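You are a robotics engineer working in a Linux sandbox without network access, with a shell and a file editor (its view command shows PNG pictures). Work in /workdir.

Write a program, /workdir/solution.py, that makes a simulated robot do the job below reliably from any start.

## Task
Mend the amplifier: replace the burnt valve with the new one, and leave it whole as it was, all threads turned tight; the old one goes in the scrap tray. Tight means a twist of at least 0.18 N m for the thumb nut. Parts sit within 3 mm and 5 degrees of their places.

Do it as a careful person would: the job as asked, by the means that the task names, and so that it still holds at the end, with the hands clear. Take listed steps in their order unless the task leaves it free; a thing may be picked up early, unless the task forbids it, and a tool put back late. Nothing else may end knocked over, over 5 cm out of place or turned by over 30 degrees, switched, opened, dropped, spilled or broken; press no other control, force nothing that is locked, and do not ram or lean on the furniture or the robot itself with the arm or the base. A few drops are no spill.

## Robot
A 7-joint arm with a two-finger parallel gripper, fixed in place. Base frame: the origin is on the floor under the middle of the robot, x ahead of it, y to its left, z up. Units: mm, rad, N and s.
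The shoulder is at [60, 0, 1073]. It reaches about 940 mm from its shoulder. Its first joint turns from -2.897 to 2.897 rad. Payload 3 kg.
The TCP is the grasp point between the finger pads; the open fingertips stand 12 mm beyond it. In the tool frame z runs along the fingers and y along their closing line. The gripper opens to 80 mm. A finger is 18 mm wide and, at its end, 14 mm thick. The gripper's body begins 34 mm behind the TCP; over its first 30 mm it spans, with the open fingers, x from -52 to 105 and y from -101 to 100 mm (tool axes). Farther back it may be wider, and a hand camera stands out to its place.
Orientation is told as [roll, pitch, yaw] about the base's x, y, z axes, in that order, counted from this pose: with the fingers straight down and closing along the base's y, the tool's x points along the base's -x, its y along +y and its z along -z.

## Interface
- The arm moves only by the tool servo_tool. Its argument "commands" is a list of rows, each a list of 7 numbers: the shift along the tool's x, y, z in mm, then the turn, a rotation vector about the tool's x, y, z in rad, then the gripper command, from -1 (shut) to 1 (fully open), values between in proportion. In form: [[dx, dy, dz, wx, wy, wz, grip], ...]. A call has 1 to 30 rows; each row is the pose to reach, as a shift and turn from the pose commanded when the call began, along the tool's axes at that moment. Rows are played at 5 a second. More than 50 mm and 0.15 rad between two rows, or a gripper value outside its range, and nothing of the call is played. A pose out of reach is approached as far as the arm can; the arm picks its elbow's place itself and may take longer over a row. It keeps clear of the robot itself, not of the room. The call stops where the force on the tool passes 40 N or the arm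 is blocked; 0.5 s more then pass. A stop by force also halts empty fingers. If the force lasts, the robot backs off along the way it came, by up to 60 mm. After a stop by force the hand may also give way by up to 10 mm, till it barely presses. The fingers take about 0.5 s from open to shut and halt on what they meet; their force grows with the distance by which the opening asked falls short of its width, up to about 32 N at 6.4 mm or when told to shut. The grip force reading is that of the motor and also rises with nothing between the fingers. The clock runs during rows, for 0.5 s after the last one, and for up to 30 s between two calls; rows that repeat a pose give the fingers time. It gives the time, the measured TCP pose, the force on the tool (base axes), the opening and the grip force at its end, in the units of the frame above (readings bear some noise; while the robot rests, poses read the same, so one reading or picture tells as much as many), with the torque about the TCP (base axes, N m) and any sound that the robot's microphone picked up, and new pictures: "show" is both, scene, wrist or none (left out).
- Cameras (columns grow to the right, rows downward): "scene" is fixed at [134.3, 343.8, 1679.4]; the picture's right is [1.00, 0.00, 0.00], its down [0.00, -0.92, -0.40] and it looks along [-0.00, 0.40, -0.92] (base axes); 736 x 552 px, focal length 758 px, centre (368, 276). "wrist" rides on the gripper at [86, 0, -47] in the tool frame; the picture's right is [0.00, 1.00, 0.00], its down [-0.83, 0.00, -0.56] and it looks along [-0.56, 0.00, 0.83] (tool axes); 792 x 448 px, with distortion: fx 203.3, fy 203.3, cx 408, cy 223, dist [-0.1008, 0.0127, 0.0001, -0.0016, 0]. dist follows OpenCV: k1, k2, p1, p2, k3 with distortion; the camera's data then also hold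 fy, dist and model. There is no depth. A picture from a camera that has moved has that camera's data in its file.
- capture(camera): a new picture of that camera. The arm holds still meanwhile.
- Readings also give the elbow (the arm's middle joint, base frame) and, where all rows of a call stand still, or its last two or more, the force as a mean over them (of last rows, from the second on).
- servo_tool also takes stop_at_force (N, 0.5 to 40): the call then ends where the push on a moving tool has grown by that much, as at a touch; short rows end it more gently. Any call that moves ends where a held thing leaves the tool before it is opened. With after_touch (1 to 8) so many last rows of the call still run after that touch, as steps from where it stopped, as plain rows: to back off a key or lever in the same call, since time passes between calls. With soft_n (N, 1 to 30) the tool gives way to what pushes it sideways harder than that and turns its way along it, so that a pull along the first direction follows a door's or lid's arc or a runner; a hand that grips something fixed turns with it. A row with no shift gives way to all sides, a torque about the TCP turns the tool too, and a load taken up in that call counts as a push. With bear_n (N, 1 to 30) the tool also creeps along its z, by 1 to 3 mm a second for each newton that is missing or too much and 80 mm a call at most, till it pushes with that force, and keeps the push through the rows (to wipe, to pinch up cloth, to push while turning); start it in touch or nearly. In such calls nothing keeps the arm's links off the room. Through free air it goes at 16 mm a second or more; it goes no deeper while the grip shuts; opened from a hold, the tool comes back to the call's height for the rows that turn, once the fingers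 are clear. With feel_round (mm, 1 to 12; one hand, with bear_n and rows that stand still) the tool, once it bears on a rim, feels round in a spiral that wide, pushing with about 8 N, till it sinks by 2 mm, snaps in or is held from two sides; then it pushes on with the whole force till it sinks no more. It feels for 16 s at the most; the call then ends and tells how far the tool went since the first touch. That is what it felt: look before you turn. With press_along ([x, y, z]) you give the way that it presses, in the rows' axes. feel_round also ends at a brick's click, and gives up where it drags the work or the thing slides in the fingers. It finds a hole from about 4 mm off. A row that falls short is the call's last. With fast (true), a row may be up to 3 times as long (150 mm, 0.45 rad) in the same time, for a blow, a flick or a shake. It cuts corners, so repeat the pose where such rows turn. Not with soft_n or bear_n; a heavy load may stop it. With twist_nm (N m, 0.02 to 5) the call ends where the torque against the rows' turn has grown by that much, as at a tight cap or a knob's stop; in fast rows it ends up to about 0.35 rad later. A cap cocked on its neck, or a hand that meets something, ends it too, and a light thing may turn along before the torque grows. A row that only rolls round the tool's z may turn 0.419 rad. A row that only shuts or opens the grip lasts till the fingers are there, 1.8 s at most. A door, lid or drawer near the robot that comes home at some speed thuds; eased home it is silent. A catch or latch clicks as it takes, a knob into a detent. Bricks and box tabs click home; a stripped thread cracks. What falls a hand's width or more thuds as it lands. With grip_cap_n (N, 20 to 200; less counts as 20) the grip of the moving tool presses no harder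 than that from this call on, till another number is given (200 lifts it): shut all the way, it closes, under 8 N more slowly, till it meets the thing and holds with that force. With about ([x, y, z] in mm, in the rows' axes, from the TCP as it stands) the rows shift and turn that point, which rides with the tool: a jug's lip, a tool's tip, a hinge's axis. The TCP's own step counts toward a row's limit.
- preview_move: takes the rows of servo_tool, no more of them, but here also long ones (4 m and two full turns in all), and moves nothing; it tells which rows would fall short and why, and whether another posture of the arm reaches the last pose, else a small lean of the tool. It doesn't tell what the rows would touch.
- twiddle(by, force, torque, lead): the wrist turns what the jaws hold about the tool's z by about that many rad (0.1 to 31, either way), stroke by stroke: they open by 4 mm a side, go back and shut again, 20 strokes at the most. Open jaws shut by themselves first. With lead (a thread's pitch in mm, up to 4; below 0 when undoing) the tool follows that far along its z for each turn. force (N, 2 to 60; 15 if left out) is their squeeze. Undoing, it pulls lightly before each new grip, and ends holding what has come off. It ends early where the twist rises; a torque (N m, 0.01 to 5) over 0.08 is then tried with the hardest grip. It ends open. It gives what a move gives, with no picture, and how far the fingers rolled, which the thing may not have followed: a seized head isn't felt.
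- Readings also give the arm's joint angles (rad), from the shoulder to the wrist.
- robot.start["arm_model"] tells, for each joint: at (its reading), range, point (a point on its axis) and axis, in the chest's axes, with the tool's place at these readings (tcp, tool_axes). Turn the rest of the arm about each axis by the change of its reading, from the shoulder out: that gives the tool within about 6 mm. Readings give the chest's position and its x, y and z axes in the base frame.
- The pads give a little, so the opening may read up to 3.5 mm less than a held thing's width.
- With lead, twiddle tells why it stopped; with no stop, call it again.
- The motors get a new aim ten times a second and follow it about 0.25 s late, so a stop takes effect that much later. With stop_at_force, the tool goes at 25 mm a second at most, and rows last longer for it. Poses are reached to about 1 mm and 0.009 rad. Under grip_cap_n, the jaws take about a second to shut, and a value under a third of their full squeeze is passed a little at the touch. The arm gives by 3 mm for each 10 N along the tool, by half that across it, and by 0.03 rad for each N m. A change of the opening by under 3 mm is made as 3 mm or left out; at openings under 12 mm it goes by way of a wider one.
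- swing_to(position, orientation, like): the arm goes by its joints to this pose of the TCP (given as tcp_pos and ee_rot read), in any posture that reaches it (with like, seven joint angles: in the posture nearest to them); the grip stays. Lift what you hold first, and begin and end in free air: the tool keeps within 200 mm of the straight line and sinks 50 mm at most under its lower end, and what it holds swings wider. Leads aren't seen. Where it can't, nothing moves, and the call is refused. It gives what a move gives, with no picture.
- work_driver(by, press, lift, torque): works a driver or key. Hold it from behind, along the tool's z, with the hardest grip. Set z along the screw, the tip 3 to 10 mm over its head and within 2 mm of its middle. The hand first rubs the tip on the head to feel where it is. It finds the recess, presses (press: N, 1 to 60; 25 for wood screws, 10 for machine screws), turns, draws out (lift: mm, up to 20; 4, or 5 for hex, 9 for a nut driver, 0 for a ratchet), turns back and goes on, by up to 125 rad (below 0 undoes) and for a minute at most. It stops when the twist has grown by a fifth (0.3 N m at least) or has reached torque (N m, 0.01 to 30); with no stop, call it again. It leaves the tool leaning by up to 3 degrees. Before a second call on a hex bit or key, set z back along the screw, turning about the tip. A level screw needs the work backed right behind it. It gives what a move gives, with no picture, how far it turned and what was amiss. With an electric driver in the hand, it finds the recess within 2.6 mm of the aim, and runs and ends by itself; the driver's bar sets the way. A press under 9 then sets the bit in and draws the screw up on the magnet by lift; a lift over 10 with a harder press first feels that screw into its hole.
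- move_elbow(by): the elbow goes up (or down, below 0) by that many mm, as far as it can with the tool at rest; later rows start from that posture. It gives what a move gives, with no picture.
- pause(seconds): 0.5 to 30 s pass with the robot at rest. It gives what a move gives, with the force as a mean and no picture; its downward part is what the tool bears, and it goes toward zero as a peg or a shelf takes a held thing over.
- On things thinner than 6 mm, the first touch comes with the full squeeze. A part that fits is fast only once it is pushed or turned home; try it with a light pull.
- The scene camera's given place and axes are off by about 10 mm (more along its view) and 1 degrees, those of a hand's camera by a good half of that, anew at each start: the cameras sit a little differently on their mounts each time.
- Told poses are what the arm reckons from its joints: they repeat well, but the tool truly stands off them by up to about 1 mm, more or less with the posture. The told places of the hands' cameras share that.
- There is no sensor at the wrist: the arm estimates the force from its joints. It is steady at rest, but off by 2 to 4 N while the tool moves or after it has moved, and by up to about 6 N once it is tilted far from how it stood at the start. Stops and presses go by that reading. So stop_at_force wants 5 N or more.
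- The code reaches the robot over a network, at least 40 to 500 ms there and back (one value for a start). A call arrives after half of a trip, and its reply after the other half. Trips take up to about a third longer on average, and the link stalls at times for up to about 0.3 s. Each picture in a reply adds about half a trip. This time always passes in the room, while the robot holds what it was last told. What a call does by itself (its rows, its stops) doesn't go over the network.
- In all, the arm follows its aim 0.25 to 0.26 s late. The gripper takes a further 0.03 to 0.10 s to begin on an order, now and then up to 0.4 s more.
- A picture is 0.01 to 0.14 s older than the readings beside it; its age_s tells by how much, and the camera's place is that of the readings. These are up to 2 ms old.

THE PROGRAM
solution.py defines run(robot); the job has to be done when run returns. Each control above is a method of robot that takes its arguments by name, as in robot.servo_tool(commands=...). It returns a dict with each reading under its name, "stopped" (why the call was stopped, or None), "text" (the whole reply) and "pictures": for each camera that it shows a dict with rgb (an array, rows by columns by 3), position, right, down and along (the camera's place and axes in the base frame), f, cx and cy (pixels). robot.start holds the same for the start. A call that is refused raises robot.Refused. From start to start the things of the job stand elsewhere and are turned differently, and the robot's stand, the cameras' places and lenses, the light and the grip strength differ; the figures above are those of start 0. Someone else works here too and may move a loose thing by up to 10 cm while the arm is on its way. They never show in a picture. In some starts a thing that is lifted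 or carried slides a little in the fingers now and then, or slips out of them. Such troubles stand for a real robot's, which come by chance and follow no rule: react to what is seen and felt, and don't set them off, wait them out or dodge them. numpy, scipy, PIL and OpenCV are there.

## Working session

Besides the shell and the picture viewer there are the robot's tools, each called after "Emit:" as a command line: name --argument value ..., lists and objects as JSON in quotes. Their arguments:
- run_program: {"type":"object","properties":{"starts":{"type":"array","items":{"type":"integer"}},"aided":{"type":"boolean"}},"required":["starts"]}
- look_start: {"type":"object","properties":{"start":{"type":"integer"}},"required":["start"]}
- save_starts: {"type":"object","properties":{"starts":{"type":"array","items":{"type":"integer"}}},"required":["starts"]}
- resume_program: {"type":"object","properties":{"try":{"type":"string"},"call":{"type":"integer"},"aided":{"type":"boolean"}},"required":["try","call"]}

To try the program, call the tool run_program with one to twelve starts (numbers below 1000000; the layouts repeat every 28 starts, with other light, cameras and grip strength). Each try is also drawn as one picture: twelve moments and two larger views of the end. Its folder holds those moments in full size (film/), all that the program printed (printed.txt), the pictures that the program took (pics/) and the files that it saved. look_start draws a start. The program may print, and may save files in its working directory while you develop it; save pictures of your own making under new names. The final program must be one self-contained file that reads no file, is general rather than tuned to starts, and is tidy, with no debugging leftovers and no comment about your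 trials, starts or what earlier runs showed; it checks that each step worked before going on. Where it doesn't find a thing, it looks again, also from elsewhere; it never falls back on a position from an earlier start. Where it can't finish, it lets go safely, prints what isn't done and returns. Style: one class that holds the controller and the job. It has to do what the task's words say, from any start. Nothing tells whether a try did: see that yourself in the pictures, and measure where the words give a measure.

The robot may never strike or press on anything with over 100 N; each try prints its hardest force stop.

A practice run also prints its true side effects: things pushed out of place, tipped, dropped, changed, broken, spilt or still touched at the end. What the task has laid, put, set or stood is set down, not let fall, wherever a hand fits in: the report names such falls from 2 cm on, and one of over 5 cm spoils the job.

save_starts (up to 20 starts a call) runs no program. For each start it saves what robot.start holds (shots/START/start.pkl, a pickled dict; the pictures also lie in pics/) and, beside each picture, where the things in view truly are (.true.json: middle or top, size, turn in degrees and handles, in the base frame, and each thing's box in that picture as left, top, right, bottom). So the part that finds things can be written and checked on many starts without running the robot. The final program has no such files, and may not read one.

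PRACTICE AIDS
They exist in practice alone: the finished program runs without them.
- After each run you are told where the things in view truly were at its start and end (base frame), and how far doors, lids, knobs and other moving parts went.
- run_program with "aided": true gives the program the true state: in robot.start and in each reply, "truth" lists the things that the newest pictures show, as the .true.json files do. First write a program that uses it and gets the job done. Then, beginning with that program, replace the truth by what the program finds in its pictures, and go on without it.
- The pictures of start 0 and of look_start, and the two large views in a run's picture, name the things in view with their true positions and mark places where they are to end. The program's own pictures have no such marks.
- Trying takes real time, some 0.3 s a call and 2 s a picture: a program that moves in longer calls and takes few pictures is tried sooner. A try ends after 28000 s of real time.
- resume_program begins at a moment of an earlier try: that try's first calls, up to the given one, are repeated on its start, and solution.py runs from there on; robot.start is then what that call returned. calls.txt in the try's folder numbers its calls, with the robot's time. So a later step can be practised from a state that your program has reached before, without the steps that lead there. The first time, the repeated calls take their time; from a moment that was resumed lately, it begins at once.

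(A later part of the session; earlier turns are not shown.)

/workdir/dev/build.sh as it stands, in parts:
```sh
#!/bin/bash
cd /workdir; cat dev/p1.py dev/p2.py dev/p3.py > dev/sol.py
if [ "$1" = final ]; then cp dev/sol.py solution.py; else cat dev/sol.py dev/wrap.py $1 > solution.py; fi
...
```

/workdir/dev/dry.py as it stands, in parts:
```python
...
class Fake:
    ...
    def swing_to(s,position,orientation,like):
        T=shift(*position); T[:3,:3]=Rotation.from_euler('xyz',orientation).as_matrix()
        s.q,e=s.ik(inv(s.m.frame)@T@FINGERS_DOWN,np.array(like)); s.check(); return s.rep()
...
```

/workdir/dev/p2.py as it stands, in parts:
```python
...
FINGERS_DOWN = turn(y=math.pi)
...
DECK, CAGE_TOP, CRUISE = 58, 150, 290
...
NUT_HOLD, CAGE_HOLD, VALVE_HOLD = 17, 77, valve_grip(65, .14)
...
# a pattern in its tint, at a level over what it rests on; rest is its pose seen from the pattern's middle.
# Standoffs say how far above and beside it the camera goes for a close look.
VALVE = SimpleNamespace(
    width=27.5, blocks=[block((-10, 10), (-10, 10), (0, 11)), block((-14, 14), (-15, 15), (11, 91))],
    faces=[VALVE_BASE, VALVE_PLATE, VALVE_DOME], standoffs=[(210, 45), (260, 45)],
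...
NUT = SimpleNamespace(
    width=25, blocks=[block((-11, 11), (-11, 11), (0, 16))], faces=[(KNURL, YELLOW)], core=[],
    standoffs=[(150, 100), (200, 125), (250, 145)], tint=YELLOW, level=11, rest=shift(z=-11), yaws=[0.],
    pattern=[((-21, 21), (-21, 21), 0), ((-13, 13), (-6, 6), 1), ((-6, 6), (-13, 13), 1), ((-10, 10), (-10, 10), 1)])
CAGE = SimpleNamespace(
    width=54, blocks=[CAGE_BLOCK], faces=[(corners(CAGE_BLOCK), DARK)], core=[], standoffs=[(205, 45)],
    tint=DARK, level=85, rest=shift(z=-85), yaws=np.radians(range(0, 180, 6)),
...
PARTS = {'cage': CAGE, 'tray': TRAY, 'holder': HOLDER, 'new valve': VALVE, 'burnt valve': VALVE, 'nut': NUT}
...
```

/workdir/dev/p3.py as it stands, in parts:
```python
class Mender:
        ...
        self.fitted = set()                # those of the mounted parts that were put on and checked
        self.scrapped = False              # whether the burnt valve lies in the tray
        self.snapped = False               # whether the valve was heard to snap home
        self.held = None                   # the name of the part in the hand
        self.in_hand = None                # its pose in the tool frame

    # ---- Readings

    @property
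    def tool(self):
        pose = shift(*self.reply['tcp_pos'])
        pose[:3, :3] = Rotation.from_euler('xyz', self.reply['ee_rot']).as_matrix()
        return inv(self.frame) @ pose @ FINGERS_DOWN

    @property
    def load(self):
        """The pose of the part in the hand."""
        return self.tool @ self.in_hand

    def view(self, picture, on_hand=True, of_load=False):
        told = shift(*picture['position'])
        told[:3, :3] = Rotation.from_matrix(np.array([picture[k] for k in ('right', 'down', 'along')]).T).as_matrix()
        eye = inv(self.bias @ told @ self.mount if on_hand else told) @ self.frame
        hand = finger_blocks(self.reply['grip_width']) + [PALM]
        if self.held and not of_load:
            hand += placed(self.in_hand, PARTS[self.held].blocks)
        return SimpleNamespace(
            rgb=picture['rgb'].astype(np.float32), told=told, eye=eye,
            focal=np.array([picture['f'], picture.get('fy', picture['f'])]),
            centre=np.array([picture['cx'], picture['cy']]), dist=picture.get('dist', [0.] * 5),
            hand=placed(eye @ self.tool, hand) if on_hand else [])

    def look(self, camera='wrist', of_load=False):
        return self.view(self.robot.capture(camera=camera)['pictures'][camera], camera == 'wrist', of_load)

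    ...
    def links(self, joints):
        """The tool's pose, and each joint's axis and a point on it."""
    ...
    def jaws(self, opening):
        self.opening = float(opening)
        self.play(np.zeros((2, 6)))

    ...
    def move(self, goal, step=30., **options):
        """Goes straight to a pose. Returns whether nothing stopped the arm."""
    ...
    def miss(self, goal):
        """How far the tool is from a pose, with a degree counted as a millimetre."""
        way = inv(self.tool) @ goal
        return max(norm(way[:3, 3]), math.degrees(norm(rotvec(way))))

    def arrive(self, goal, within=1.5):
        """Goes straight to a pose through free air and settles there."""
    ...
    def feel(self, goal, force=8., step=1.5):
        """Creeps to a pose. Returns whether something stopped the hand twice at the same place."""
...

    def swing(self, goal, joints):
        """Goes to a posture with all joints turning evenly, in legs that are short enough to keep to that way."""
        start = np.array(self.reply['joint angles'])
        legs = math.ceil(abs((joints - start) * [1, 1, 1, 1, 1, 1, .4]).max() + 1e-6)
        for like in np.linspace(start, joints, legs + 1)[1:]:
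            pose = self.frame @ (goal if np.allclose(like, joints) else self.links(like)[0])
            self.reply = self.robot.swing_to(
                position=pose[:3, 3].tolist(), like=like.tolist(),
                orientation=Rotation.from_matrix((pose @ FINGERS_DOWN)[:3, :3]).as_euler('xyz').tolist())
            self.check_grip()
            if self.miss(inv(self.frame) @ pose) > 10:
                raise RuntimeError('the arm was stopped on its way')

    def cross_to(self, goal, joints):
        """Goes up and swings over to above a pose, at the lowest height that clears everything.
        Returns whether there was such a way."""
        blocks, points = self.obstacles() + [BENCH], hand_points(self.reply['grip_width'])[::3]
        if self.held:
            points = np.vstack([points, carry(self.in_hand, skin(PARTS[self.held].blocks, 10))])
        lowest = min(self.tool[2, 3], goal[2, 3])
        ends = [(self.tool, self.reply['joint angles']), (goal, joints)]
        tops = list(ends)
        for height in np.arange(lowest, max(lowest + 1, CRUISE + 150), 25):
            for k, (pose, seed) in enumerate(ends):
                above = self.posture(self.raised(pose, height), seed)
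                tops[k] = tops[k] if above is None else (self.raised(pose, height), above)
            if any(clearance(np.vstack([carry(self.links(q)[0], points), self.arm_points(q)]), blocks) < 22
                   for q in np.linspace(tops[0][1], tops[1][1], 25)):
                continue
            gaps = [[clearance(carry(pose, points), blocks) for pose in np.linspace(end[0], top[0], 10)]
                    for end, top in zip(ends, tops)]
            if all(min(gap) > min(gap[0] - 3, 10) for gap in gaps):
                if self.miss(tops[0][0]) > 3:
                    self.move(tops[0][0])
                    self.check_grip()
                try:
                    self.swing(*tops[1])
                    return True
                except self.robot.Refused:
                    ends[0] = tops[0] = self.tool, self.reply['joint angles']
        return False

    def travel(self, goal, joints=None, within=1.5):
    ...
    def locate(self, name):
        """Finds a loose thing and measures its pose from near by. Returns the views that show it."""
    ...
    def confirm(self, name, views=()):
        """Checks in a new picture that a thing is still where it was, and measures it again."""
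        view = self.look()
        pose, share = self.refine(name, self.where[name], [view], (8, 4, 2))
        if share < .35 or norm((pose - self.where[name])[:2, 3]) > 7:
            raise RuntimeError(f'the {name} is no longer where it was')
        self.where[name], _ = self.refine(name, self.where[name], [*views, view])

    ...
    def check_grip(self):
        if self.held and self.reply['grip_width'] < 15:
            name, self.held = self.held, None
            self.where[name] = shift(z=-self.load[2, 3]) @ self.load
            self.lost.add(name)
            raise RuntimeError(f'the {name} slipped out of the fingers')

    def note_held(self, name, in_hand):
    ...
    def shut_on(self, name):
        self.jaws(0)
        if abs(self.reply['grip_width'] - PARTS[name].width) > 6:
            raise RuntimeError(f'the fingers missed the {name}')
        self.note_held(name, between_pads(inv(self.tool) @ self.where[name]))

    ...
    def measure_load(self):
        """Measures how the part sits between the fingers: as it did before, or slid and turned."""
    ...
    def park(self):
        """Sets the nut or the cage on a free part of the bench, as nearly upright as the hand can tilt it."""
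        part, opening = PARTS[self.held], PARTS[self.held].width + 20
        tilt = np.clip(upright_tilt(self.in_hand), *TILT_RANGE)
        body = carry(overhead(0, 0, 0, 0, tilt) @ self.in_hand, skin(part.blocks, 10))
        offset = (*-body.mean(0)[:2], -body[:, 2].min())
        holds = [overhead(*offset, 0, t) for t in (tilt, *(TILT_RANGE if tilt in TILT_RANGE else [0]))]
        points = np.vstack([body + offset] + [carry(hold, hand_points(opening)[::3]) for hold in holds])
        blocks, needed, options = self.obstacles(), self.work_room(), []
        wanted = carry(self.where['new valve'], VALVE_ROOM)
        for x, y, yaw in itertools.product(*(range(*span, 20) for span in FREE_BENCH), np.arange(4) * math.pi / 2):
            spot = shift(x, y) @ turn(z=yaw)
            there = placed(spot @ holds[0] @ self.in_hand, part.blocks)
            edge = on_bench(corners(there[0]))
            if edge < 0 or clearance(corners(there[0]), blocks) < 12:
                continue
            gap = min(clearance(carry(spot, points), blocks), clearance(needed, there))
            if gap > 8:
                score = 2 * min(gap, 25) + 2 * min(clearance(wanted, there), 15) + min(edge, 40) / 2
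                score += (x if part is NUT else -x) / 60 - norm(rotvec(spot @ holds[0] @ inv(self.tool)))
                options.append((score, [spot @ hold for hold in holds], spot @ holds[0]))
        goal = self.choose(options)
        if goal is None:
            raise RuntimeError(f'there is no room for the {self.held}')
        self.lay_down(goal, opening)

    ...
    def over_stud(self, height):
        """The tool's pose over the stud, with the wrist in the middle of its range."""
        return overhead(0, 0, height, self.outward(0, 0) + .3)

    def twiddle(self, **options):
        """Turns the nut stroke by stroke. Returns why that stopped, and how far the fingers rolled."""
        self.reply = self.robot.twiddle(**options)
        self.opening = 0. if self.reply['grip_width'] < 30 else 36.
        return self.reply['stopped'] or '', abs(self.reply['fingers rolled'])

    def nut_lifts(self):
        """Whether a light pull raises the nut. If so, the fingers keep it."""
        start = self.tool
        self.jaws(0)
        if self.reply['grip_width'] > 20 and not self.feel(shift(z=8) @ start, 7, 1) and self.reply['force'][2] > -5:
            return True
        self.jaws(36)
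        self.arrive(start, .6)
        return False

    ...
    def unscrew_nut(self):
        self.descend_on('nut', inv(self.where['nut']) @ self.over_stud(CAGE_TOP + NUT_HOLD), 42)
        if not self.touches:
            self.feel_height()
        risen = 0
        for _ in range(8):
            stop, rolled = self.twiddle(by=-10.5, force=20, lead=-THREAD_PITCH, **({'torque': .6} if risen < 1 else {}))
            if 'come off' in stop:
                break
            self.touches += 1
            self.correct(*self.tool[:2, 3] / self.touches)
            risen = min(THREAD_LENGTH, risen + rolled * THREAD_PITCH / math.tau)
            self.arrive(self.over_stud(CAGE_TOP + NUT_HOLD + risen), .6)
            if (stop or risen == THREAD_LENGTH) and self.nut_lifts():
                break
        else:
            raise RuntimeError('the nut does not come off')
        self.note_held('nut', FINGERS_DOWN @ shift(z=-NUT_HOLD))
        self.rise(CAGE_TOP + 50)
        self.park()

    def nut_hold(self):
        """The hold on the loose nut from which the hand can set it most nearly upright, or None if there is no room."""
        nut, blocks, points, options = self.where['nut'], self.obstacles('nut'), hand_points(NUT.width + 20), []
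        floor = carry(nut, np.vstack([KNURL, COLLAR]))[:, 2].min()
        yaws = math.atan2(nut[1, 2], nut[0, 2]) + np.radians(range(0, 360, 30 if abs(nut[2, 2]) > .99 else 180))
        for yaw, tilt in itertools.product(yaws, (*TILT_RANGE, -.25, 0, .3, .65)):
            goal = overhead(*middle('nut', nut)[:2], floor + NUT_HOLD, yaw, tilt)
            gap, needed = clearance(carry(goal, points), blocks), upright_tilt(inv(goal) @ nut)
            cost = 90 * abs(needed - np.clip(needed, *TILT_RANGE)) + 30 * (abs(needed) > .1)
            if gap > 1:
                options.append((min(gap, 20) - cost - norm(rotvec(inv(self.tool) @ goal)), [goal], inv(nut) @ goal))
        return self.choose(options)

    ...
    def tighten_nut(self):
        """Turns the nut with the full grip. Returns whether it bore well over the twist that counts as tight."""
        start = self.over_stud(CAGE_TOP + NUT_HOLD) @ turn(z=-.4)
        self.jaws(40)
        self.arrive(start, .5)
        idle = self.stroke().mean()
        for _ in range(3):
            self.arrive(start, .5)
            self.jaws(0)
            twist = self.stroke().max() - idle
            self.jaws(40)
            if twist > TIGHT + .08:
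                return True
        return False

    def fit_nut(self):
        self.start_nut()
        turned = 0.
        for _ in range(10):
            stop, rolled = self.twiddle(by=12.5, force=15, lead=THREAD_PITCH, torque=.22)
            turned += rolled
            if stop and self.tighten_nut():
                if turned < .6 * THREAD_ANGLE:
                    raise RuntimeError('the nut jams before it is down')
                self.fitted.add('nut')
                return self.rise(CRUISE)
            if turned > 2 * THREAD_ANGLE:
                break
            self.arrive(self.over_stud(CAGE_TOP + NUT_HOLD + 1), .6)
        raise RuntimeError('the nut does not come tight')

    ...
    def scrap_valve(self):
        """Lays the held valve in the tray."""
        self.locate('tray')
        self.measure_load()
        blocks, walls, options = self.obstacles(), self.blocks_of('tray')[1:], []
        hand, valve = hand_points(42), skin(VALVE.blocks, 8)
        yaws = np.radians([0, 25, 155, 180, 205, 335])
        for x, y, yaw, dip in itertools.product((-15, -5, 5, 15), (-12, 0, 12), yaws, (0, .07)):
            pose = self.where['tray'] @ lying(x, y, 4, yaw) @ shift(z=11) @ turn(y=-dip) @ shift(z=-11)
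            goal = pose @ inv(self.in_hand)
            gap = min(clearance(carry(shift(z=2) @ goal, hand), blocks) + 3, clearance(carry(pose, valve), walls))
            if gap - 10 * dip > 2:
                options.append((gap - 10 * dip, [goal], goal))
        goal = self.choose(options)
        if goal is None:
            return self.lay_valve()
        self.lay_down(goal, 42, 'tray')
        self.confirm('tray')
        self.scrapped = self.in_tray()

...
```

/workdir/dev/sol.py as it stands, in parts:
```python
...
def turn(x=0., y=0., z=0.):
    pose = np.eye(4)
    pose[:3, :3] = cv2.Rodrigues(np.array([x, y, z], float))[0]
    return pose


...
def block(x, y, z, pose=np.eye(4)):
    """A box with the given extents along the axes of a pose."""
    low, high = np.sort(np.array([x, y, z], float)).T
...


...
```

View /workdir/v/a.png

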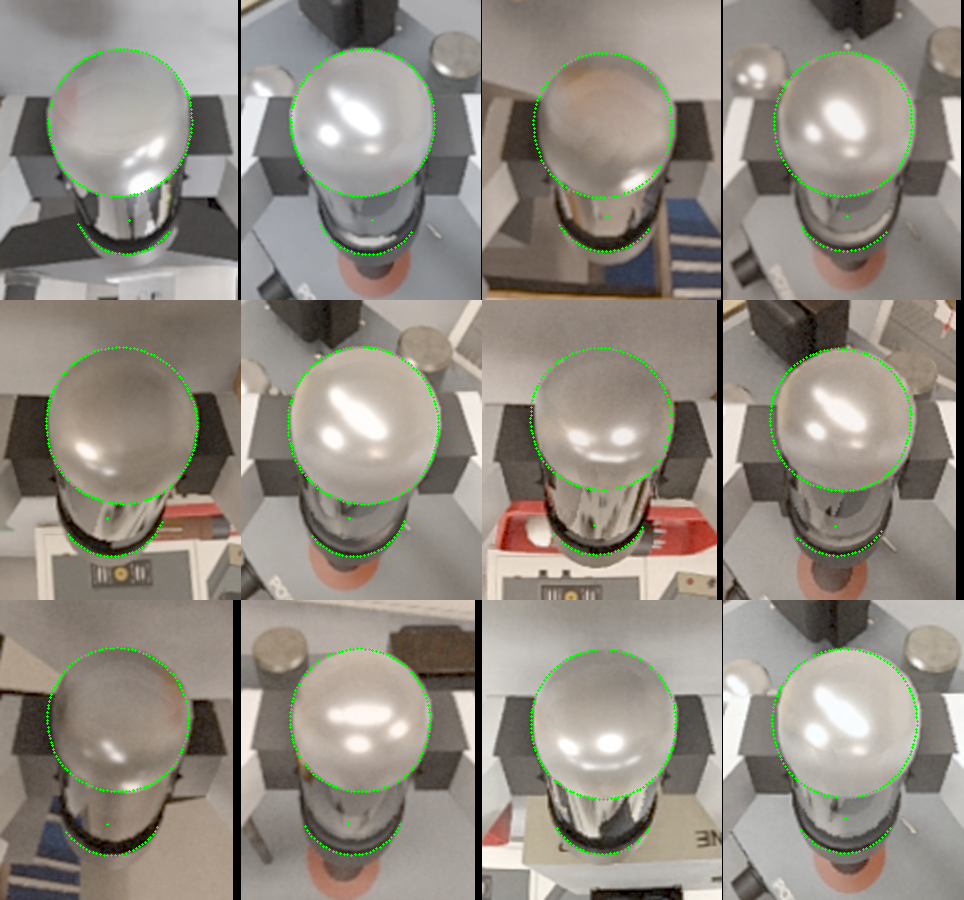

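```bash
cd /workdir
python - <<'EOF'
def sub(s,a,b,n=1):
    assert s.count(a)==n,(a,s.count(a))
    return s.replace(a,b)
s=open('dev/p2.py').read()
s=sub(s,"width=27.5, blocks=[block((-10, 10), (-10, 10), (0, 11)), block((-14, 14), (-15, 15), (11, 91))],","grip=21, blocks=[block((-10, 10), (-10, 10), (0, 11)), block((-14, 14), (-15, 15), (11, 91))],")
s=sub(s,"width=25, blocks","grip=20.5, blocks")
s=sub(s,"width=54, blocks","grip=50, blocks")
s=sub(s,"# Standoffs say how far above and beside it the camera goes for a close look.\n","# Standoffs say how far above and beside it the camera goes for a close look. Grip is the opening asked to hold it:\n# only a little under its width, so that the fingers can't fling it away should it slip.\n")
open('dev/p2.py','w').write(s)
s=open('dev/p3.py').read()
s=sub(s,"if self.held and self.reply['grip_width'] < 15:","if self.held and not self.gripping:")
s=sub(s,'''    def view(self, picture''','''    @property
    def gripping(self):
        return self.reply['grip_width'] > self.opening + 1.8

    def view(self, picture''')
s=sub(s,'''        self.jaws(0)
        if abs(self.reply['grip_width'] - PARTS[name].width) > 6:''','''        self.jaws(PARTS[name].grip)
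        if not self.gripping or self.reply['grip_width'] > self.opening + 11:''')
s=sub(s,"part, opening = PARTS[self.held], PARTS[self.held].width + 20","part, opening = PARTS[self.held], PARTS[self.held].grip + 24")
s=sub(s,"self.opening = 0. if self.reply['grip_width'] < 30 else 36.","self.opening = NUT.grip if self.reply['grip_width'] < 30 else 36.")
s=sub(s,'''        self.jaws(0)
        if self.reply['grip_width'] > 20 and not self.feel(''','''        self.jaws(NUT.grip)
        if self.gripping and not self.feel(''')
s=sub(s,'''    def nut_lifts(self):''','''    def unwind(self, goal):
        """Rolls the open hand round the nut to a pose, the way round that the wrist has room for."""
        self.move(self.tool @ turn(z=(self.limits[6].mean() - self.reply['joint angles'][6]) / 2))
        self.arrive(goal, .6)

    def nut_lifts(self):''')
s=sub(s,"self.arrive(self.over_stud(CAGE_TOP + NUT_HOLD + risen), .6)","self.unwind(self.over_stud(CAGE_TOP + NUT_HOLD + risen))")
s=sub(s,"self.arrive(self.over_stud(CAGE_TOP + NUT_HOLD + 1), .6)","self.unwind(self.over_stud(CAGE_TOP + NUT_HOLD + 1))")
s=sub(s,'''        self.jaws(40)
        self.arrive(start, .5)
''','''        self.jaws(40)
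        self.unwind(start)
''')
a=s.index("    def swing(self"); b=s.index("    def cross_to(")
s=s[:a]+'''    def swing(self, goal, joints):
        """Goes to a posture with all joints turning evenly, in legs that are short enough to keep to that way.
        Where the robot refuses a leg, the arm raises its elbow and the tool follows the same way in straight steps."""
        start = np.array(self.reply['joint angles'])
        legs = math.ceil(abs((joints - start) * [1, 1, 1, 1, 1, 1, .4]).max() + 1e-6)
        postures = np.linspace(start, joints, 4 * legs + 1)[1:]
        poses = np.array([self.links(posture)[0] for posture in postures[:-1]] + [goal])
        for like, steps in zip(postures[3::4], np.split(poses, legs)):
            end = self.frame @ steps[-1]
            try:
                self.reply = self.robot.swing_to(
                    position=end[:3, 3].tolist(), like=like.tolist(),
                    orientation=Rotation.from_matrix((end @ FINGERS_DOWN)[:3, :3]).as_euler('xyz').tolist())
            except self.robot.Refused:
                self.reply = self.robot.move_elbow(by=200)
                all(map(self.move, steps))
            self.check_grip()
            if self.miss(steps[-1]) > 10:
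                raise RuntimeError('the arm was stopped on its way')

'''+s[b:]
s=sub(s,'''                try:
                    self.swing(*tops[1])
                    return True
                except self.robot.Refused:
                    ends[0] = tops[0] = self.tool, self.reply['joint angles']
''','''                self.swing(*tops[1])
                return True
''')
s=sub(s,"        self.locate('tray')\n        self.measure_load()\n","        if 'tray' in self.lost:\n            self.locate('tray')\n        self.measure_load()\n")
s=sub(s,'''> 7:
            raise RuntimeError(f'the {name} is no''','''> 7:
            self.lost.add(name)
            raise RuntimeError(f'the {name} is no''')
s=s.replace("NUT.width + 20","45")
open('dev/p3.py','w').write(s)
EOF
grep -n 'width' dev/p3.py | cut -c1-140; cat dev/vplace.py | head -40; cat dev/dry.py | head -120
```

```text
45:        return self.reply['grip_width'] > self.opening + 1.8
51:        hand = finger_blocks(self.reply['grip_width']) + [PALM]
240:        blocks, points = self.obstacles() + [BENCH], hand_points(self.reply['grip_width'])[::3]
528:        if not self.gripping or self.reply['grip_width'] > self.opening + 11:
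622:        self.opening = NUT.grip if self.reply['grip_width'] < 30 else 36.
993:        if not self.held and self.reply['grip_width'] > 15:
994:            self.jaws(min(80, max(self.opening, self.reply['grip_width'] + 8)))
import sys; sys.path.insert(0,'dev')
from dry import *
from collections import Counter
np.set_printoptions(precision=0,suppress=True)
seed=int(sys.argv[1])
for k in map(int,sys.argv[2:]):
    rng=np.random.default_rng(k+100*seed)
    st,A,th=layout(k,rng); r=Fake(st); m=Dry(r); r.m=m; m.A,m.things=A,th; m.upset=None; m.reply=r.rep()
    while not m.scrapped: m.next_step()()
    import copy; saved=copy.deepcopy({k_:v for k_,v in vars(m).items() if k_!='robot'}); q=r.q.copy(); res=[]
    for trial in range(6):
        vars(m).update(copy.deepcopy(saved)); r.q=q.copy(); r.w=42
        obs=m.obstacles('new valve')
        for i in range(500):
            v=lying(*middle('new valve',th['new valve'])[:2]+rng.uniform(-80,80,2),0,rng.uniform(0,6.28)); P=carry(v,skin(VALVE.blocks,5))
            if 2<clearance(P,obs)<30 and on_bench(P)>0: break
        m.where['new valve']=v; log=[]
        for n in ('lay_valve','slide_valve','take_cage'):
            def w(n=n): log.append(n[:5]); return getattr(Dry,n)(m)
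            setattr(m,n,w)
        try:
            for i in range(7):
                if m.held=='new valve': break
                m.next_step()()
            else: log.append('LOOP')
        except RuntimeError as e: log.append('FAIL '+str(e))
        for n in ('lay_valve','slide_valve','take_cage'): delattr(m,n)
        if log and log[-1][0] in 'LF': log.append(str(middle('new valve',v)[:2])+str(round(math.degrees(math.atan2(v[1,2],v[0,2])))))
        res.append('+'.join(log) or '-')
    print(k,res,flush=True)
"kinematic dry run: perception replaced by truth"
import sys,json,glob,pickle,time,traceback; sys.path.insert(0,'dev')
import sol
from sol import *
class Fake:
    class Refused(Exception): pass
    def __init__(s,start): s.start=start; s.q=np.array(start['joint angles']); s.w=80.; s.worst=(99,''); s.calls=0
    def rep(s,stopped=None,text=''):
        m=s.m; T=m.frame@m.links(s.q)[0]; s.calls+=1
        return {'tcp_pos':T[:3,3].tolist(),'ee_rot':Rotation.from_matrix((T@FINGERS_DOWN)[:3,:3]).as_euler('xyz').tolist(),'joint angles':s.q.tolist(),'grip_width':s.w,'stopped':stopped,'text':text+' snap','force':[0,0,0],'moment':[0,0,.3*(s.w<30)],'time':0,'fingers rolled':40}
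    def ik(s,goal,q):
        m=s.m
        for _ in range(12):
            tool,axes,points=m.links(q); miss=np.r_[(goal-tool)[:3,3]/300,rotvec(goal@inv(tool))]
            if norm(miss)<2e-4: break
            J=np.vstack([np.cross(axes,tool[:3,3]-points).T/300,axes.T]); q=np.clip(q+J.T@inv(J@J.T+1e-4*np.eye(6))@miss,*m.limits.T)
        return q,norm(miss)
    def check(s):
        m=s.m
        if m.frame[2,3]==0: return
        T=m.links(s.q)[0]; obs=m.obstacles(getattr(m,'target',None))
        g=min(clearance(carry(T,hand_points(s.w)[::2]),obs),clearance(m.arm_points(s.q),obs))
        if g<s.worst[0]: s.worst=(round(float(g),1),[f.name for f in traceback.extract_stack() if f.filename.endswith('sol.py')][1:4])
    def servo_tool(s,commands,**o):
        T=s.m.links(s.q)[0]
        for r in commands:
            s.q,e=s.ik(T@motion(r),s.q)
            if e>.01: print('    short',round(e,3),np.round(s.q,2),[f.name for f in traceback.extract_stack() if f.filename.endswith('sol.py')][1:]); break
        op=(r[6]+1)*40; s.w=op if op>5 else (s.w if s.m.held else PARTS[s.m.target].width); s.check()
        return s.rep()
    def swing_to(s,position,orientation,like):
        T=shift(*position); T[:3,:3]=Rotation.from_euler('xyz',orientation).as_matrix()
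        s.q,e=s.ik(inv(s.m.frame)@T@FINGERS_DOWN,np.array(like)); s.check(); return s.rep()
    def twiddle(s,by,**o):
        if by<0: s.w=25; return s.rep('come off')
        s.w=39; return s.rep('twist')
class Dry(Mender):
    def look(s,*a,**k): s.nlook=getattr(s,'nlook',0)+1; return SimpleNamespace(eye=np.eye(4))
    def refine(s,name,pose,*a,**k): return pose,1.
    def spot(s,name,views,*a,**k): return s.where.get(name) if views else None
    def measure_load(s,*a,**k): return 1.
    def descend_on(s,name,*a): s.target=name; super().descend_on(name,*a)
    def pull_valve(s): s.target='burnt valve'; super().pull_valve()
    def feel(s,goal,*a,**k):
        who=traceback.extract_stack()[-2].name
        up={'lay_down':12*(k.get('step') is None),'peck':4}.get(who,0)
        s.move(shift(z=up)@goal); return up>0
    def find_amplifier(s):
        s.frame=s.A; s.where={'burnt valve':SOCKET,'cage':shift(z=DECK),'nut':shift(z=CAGE_TOP)}
        s.where.update(s.things); s.lost=set(); s.plan_side()
    def attempt(s,step):
        s.steps=getattr(s,'steps',[])+[step.__name__]; step(); return True
    def let_go(s,o):
        name=s.target=s.held; super().let_go(o)
        if name=='nut':
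            p=s.where['nut']; x,y,_=middle('nut',p); t=math.acos(np.clip(p[2,2],-1,1)); yaw=math.atan2(p[1,2],p[0,2])
            if s.upset is not None: t,yaw,s.upset=s.upset,np.random.uniform(0,6.28),None
            t,h=min(NUT_RESTS,key=lambda r:abs(r[0]-t)); s.where['nut']=shift(x,y,h)@turn(z=yaw)@turn(y=t)@NUT.rest
sol.brownness=lambda *a:2
sol.fit_outlines=lambda views,f,faces,spread,*a,**k:(np.zeros(len(spread)),1.)
def layout(k,rng):
    st=pickle.load(open(f'shots/{k}/start.pkl','rb')); T={t['name']:t for f in glob.glob(f'shots/{k}/pics/*.true.json') for t in json.load(open(f))['things']}
    c=T['valve cage']; A=shift(*c['centre'][:2],740)@turn(z=np.radians(c['yaw'])); rel=lambda t,key='centre':inv(A)@shift(*t[key][:2],740)@turn(z=np.radians(t['yaw']))
    th={}
    if 'scrap' in T: th['tray']=rel(T['scrap'],'top')
    else: th['tray']=shift(255,47)
    if 'valve holder' in T: th['holder']=rel(T['valve holder'])
    p=rel(T['new valve'])[:3,3] if 'new valve' in T else np.array([90,-100,0])
    obs=AMPLIFIER+[b for n in th for b in placed(th[n],PARTS[n].blocks)]
    for i in range(200):
        v=shift(*p[:2]+rng.normal(size=2)*i/10,VALVE.level)@turn(z=rng.uniform(0,6.28))@VALVE.rest
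        if clearance(carry(v,skin(VALVE.blocks,5)),obs)>2: break
    th['new valve']=v
    return st,A,th
if __name__=='__main__':
    for k in map(int,sys.argv[2:]):
        st,A,th=layout(k,np.random.default_rng(k+100*int(sys.argv[1]))); r=Fake(st); m=Dry(r); r.m=m; m.A,m.things=A,th; m.upset=[None,math.pi,.65,math.pi/2][int(sys.argv[1])%4]; m.reply=r.rep(); t=time.process_time()
        try: m.mend(); res='ok'
        except Exception as e: res=f'FAIL {e!r} '+str([f.name for f in traceback.extract_tb(e.__traceback__)][1:])
        print(k,res,'calls',r.calls,'looks',getattr(m,'nlook',0),'worst',r.worst,'az',m.side and round(math.degrees(rotvec(m.side.seat)[2])-180),'steps',len(m.steps),'cpu',round(time.process_time()-t),flush=True)
```

```bash
cd /workdir; ls; ls dev; cat dev/build.sh; cat dev/wrap.py; wc -l dev/p*.py
```

```text
dev
pics
runs
shots
solution.py
start0
v
ba.py
base.py
build.sh
c1.py
cam.py
d0.npy
dry.py
dryall.sh
ds.pkl
e1.py
e10.py
e11.py
e2.py
e3.py
e4.py
e5.py
e6.py
e7.py
e8.py
e9.py
geo.py
h.py
ikstudy.py
k.py
meas_test.py
meas_test2.py
meas_test3.py
mont.py
old
p1.py
p2.py
p3.py
recal_test.py
recal_test2.py
recal_test3.py
resume.py
runs.pkl
snap.py
sol.py
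t1.py
t2.py
t3.py
t4.py
t5.py
t6.py
t7.py
t8.py
t9.py
vcand.py
vdata.py
veval.py
veval2.py
vplace.py
vrep.py
vsnap.py
wrap.py
#!/bin/bash
cd /workdir; cat dev/p1.py dev/p2.py dev/p3.py > dev/sol.py
if [ "$1" = final ]; then cp dev/sol.py solution.py; else cat dev/sol.py dev/wrap.py $1 > solution.py; fi
python -c "import solution" && wc -l dev/sol.py


# ======== practice-only logging ========
import pickle as _pk, traceback as _tb, time as _time
_Base = Mender
import builtins as _bi
def print(*a):
    _bi.print(*a); t = ' '.join(map(str, a))
    if any(k in t for k in ('Trouble', 'FAILED', 'thud', 'Not done')) and 'SUMMARY' not in t: _ST.notes.append(f'{_ST.calls}:' + t.strip()[-110:])
_fit = fit_outlines
_ST = SimpleNamespace(n=0, calls=0, tag='', truth={}, fits=[], save=True, touched=set(), snaps={}, notes=[], holding=lambda: None)
def _draw(view, pose, faces, blockers):
    ps = []
    for s, t in faces:
        P, px, n, f = outline(view, pose, s, blockers); ps.append(px[f])
    a = np.vstack(ps + [project(view, pose[None, :3, 3]).clip(5, 440)]); x0, y0 = np.maximum(a.min(0) - 25, 0).astype(int); x1, y1 = (a.max(0) + 25).astype(int)
    im = (255 * (view.rgb[y0:y1, x0:x1, ::-1] / 255) ** .7).astype(np.uint8); sc = 320 / max(im.shape[:2])
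    im = cv2.resize(im, None, fx=sc, fy=sc, interpolation=cv2.INTER_CUBIC)
    for p in a: cv2.circle(im, tuple(np.round((p - [x0, y0] + .5) * sc - .5).astype(int).tolist()), 1, (0, 255, 0), -1)
    out = np.zeros((322, 322, 3), np.uint8); out[:im.shape[0], :im.shape[1]] = im; return out
def fit_outlines(views, pose_in, faces, spread, reaches, blockers=()):
    x, share = _fit(views, pose_in, faces, spread, reaches, blockers)
    _ST.last = (views[-1], pose_in(x, views[-1]), faces, blockers, share) if views else None
    return x, share
class _Rob:
    def __init__(s, robot): s.r = robot; s.start = robot.start; s.Refused = robot.Refused; s.seen(robot.start)
    def seen(s, r):
        for t in r.get('truth') or []:
            o = _ST.truth.get(t['name']); c = lambda t: np.array(t.get('centre', t.get('top')))
            if o and t['name'] != 'machine head' and norm(c(o) - c(t)) > 2.5 and t['name'] not in _ST.touched: print('   MOVED', t['name'], o['call'], c(o), '->', _ST.calls, c(t), t.get('yaw'), t.get('tilt'))
            if t['name'] != _ST.holding(): _ST.touched.discard(t['name'])
            _ST.truth[t['name']] = dict(t, call=_ST.calls)
        if _ST.holding(): _ST.touched.add(_ST.holding())
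    def __getattr__(s, name):
        def f(**kw):
            try: r = getattr(s.r, name)(**kw)
            except s.Refused as e: _ST.calls += 1; print('   refused', name, e); raise
            _ST.calls += 1; s.seen(r)
            extra = [l for l in r.get('text', '').split('\n') if 'heard' in l]
            st = r.get('stopped')
            if extra or (st and 'as much as was asked' not in st): print('   !', _ST.calls, name, st, extra, r.get('tcp_pos'), r.get('grip_width'))
            return r
        return f
_TN = {'nut': ('thumb nut', 8), 'cage': ('valve cage', 46), 'tray': ('scrap', 4), 'holder': ('valve holder', 9), 'new valve': ('new valve', 45.5), 'burnt valve': ('burnt valve', 45.5)}
def _f(a, n=1): return str(np.round(np.array(a, float), n).tolist()).replace(' ', '')
class Mender(_Base):
    def __init__(s, robot):
        super().__init__(_Rob(robot)); _ST.holding = lambda: s.held and _TN[s.held][0]; s.tiles = []; s.pics = []
    def note_held(s, name, p):
        super().note_held(name, p); _ST.touched.add(_TN[name][0])
    def err(s, name, pose):
        t = _ST.truth.get(_TN[name][0])
        if not t or t['call'] < _ST.calls - 1: return ''
        return f"err {_f(carry(pose, [0, 0, _TN[name][1]]) - carry(inv(s.frame), t.get('centre', t.get('top'))))} tilt {t.get('tilt')} vs {math.degrees(math.acos(min(1, pose[2, 2]))):.1f}"
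    def tile(s, tag):
        if _ST.last:
            im = _draw(*_ST.last[:4]); cv2.putText(im, f'{_ST.calls} {tag} {_ST.last[4]:.2f}', (3, 14), 0, .45, (0, 0, 255), 1); s.tiles.append(im)
    def look(s, *a, **k):
        v = super().look(*a, **k)
        s.pics.append(dict(call=_ST.calls, stack=[f.name for f in _tb.extract_stack()[-14:-1] if f.name != 'w'], view={**vars(v), 'rgb': v.rgb.astype(np.uint8)}, tool=s.tool, frame=s.frame, mount=s.mount, held=s.held, in_hand=s.in_hand, where=dict(s.where), width=s.reply['grip_width'], truth={k: t for k, t in _ST.truth.items() if t['call'] == _ST.calls}))
        return v
    def finish(s):
        _pk.dump(s.pics, open('pics.pkl', 'wb')); _pk.dump(_ST.snaps, open('snaps.pkl', 'wb'))
        if s.tiles:
            t = s.tiles + [np.zeros_like(s.tiles[0])] * (-len(s.tiles) % 6); cv2.imwrite('fits.png', np.vstack([np.hstack(t[i:i + 6]) for i in range(0, len(t), 6)]))
def _wrap(name, after=None):
    base = getattr(_Base, name, None)
    if base is None: return
    def w(s, *a, **k):
        if after is None: print(f"{_ST.calls} t{s.reply['time']:.0f} > {name} {[x for x in a if isinstance(x, str)]}")
        if after is None: _ST.snaps[_ST.calls] = _pk.dumps({k: v for k, v in vars(s).items() if k not in ('robot', 'tiles', 'pics', 'reply')})
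        before = s.in_hand
        if name in ('twiddle', 'nut_lifts'): _ST.touched.add('thumb nut')
        try: r = base(s, *a, **k)
        except RuntimeError:
            if name == 'confirm': s.tile('FAILED ' + a[0])
            raise
        if after: print('  ', _ST.calls, name, after(s, a, r, before))
        return r
    setattr(Mender, name, w)
for _n in 'find_amplifier plan_side unscrew_nut park take_cage locate search pull_valve scrap_valve take_valve shift_valve slide_valve lay_valve fit_valve take_nut fit_cage survey fit_nut tighten_nut recover'.split(): _wrap(_n)
def _ml(s, a, r, before):
    s.tile(s.held); d = s.in_hand @ inv(before)
    return f"{s.held} share {_ST.last[4]:.2f} moved {_f(d[:3, 3])} {_f(np.degrees(rotvec(d)))} w {s.reply['grip_width']} {s.err(s.held, s.load)}"
_wrap('measure_load', _ml)
def _do(s, a, r, b):
    s.tile('descend ' + a[0]); return f"{a[0]} share {_ST.last[4]:.2f} {s.err(a[0], s.where[a[0]])}"
_wrap('confirm', _do)
_wrap('spot', lambda s, a, r, b: f"{a[0]} {None if r is None else _f(r[:3, 3]) + ' ' + s.err(a[0], r)}")
_wrap('feel', lambda s, a, r, b: f"{r} at {_f(s.tool[:3, 3])} goal {_f(a[0][:3, 3])} F {s.reply['force']}")
_wrap('twiddle', lambda s, a, r, b: f"{_f(s.tool[:3, 3])} {r} w {s.reply['grip_width']}")
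_wrap('stroke', lambda s, a, r, b: f"mean {r.mean():.3f} max {r.max():.3f}")
_wrap('calibrate', lambda s, a, r, b: f"{r} share {_ST.last and _ST.last[4]:.2f} {s.err('cage', shift(z=DECK)) if 'valve cage' in _ST.truth else ''} mount {_f(s.mount[:3, 3])}")
_wrap('correct', lambda s, a, r, b: f"bias {_f(inv(s.frame)[:3, :3] @ s.bias[:3, 3])}")
_wrap('nut_lifts', lambda s, a, r, b: f"{r} {s.reply['force']}")
_wrap('settle_cage', lambda s, a, r, b: f"{r} {_f(s.tool[:3, 3])} goal {_f(a[0][:3, 3])}")
_wrap('push_valve', lambda s, a, r, b: f"{r} {_f(s.tool[:3, 3])} F {s.reply['force']}")
_wrap('let_go', lambda s, a, r, b: f"tool {_f(s.tool[:3, 3])}")
def run(robot):
    m = Mender(robot); t0 = _time.process_time()
    try: m.mend()
    except Exception: print('FAILED', _tb.format_exc())
    print('END calls', _ST.calls, 'time', m.reply['time'], 'cpu', round(_time.process_time() - t0), 'side', m.side and round(math.degrees(rotvec(m.side.seat)[2]) - 180), m.side and _f(m.side.joints, 2))
    m.finish(); print(' ' * 3000 + '\nSUMMARY', _ST.notes, 'fitted', sorted(m.fitted), m.scrapped)
  257 dev/p1.py
  193 dev/p2.py
 1036 dev/p3.py
 1486 total
```

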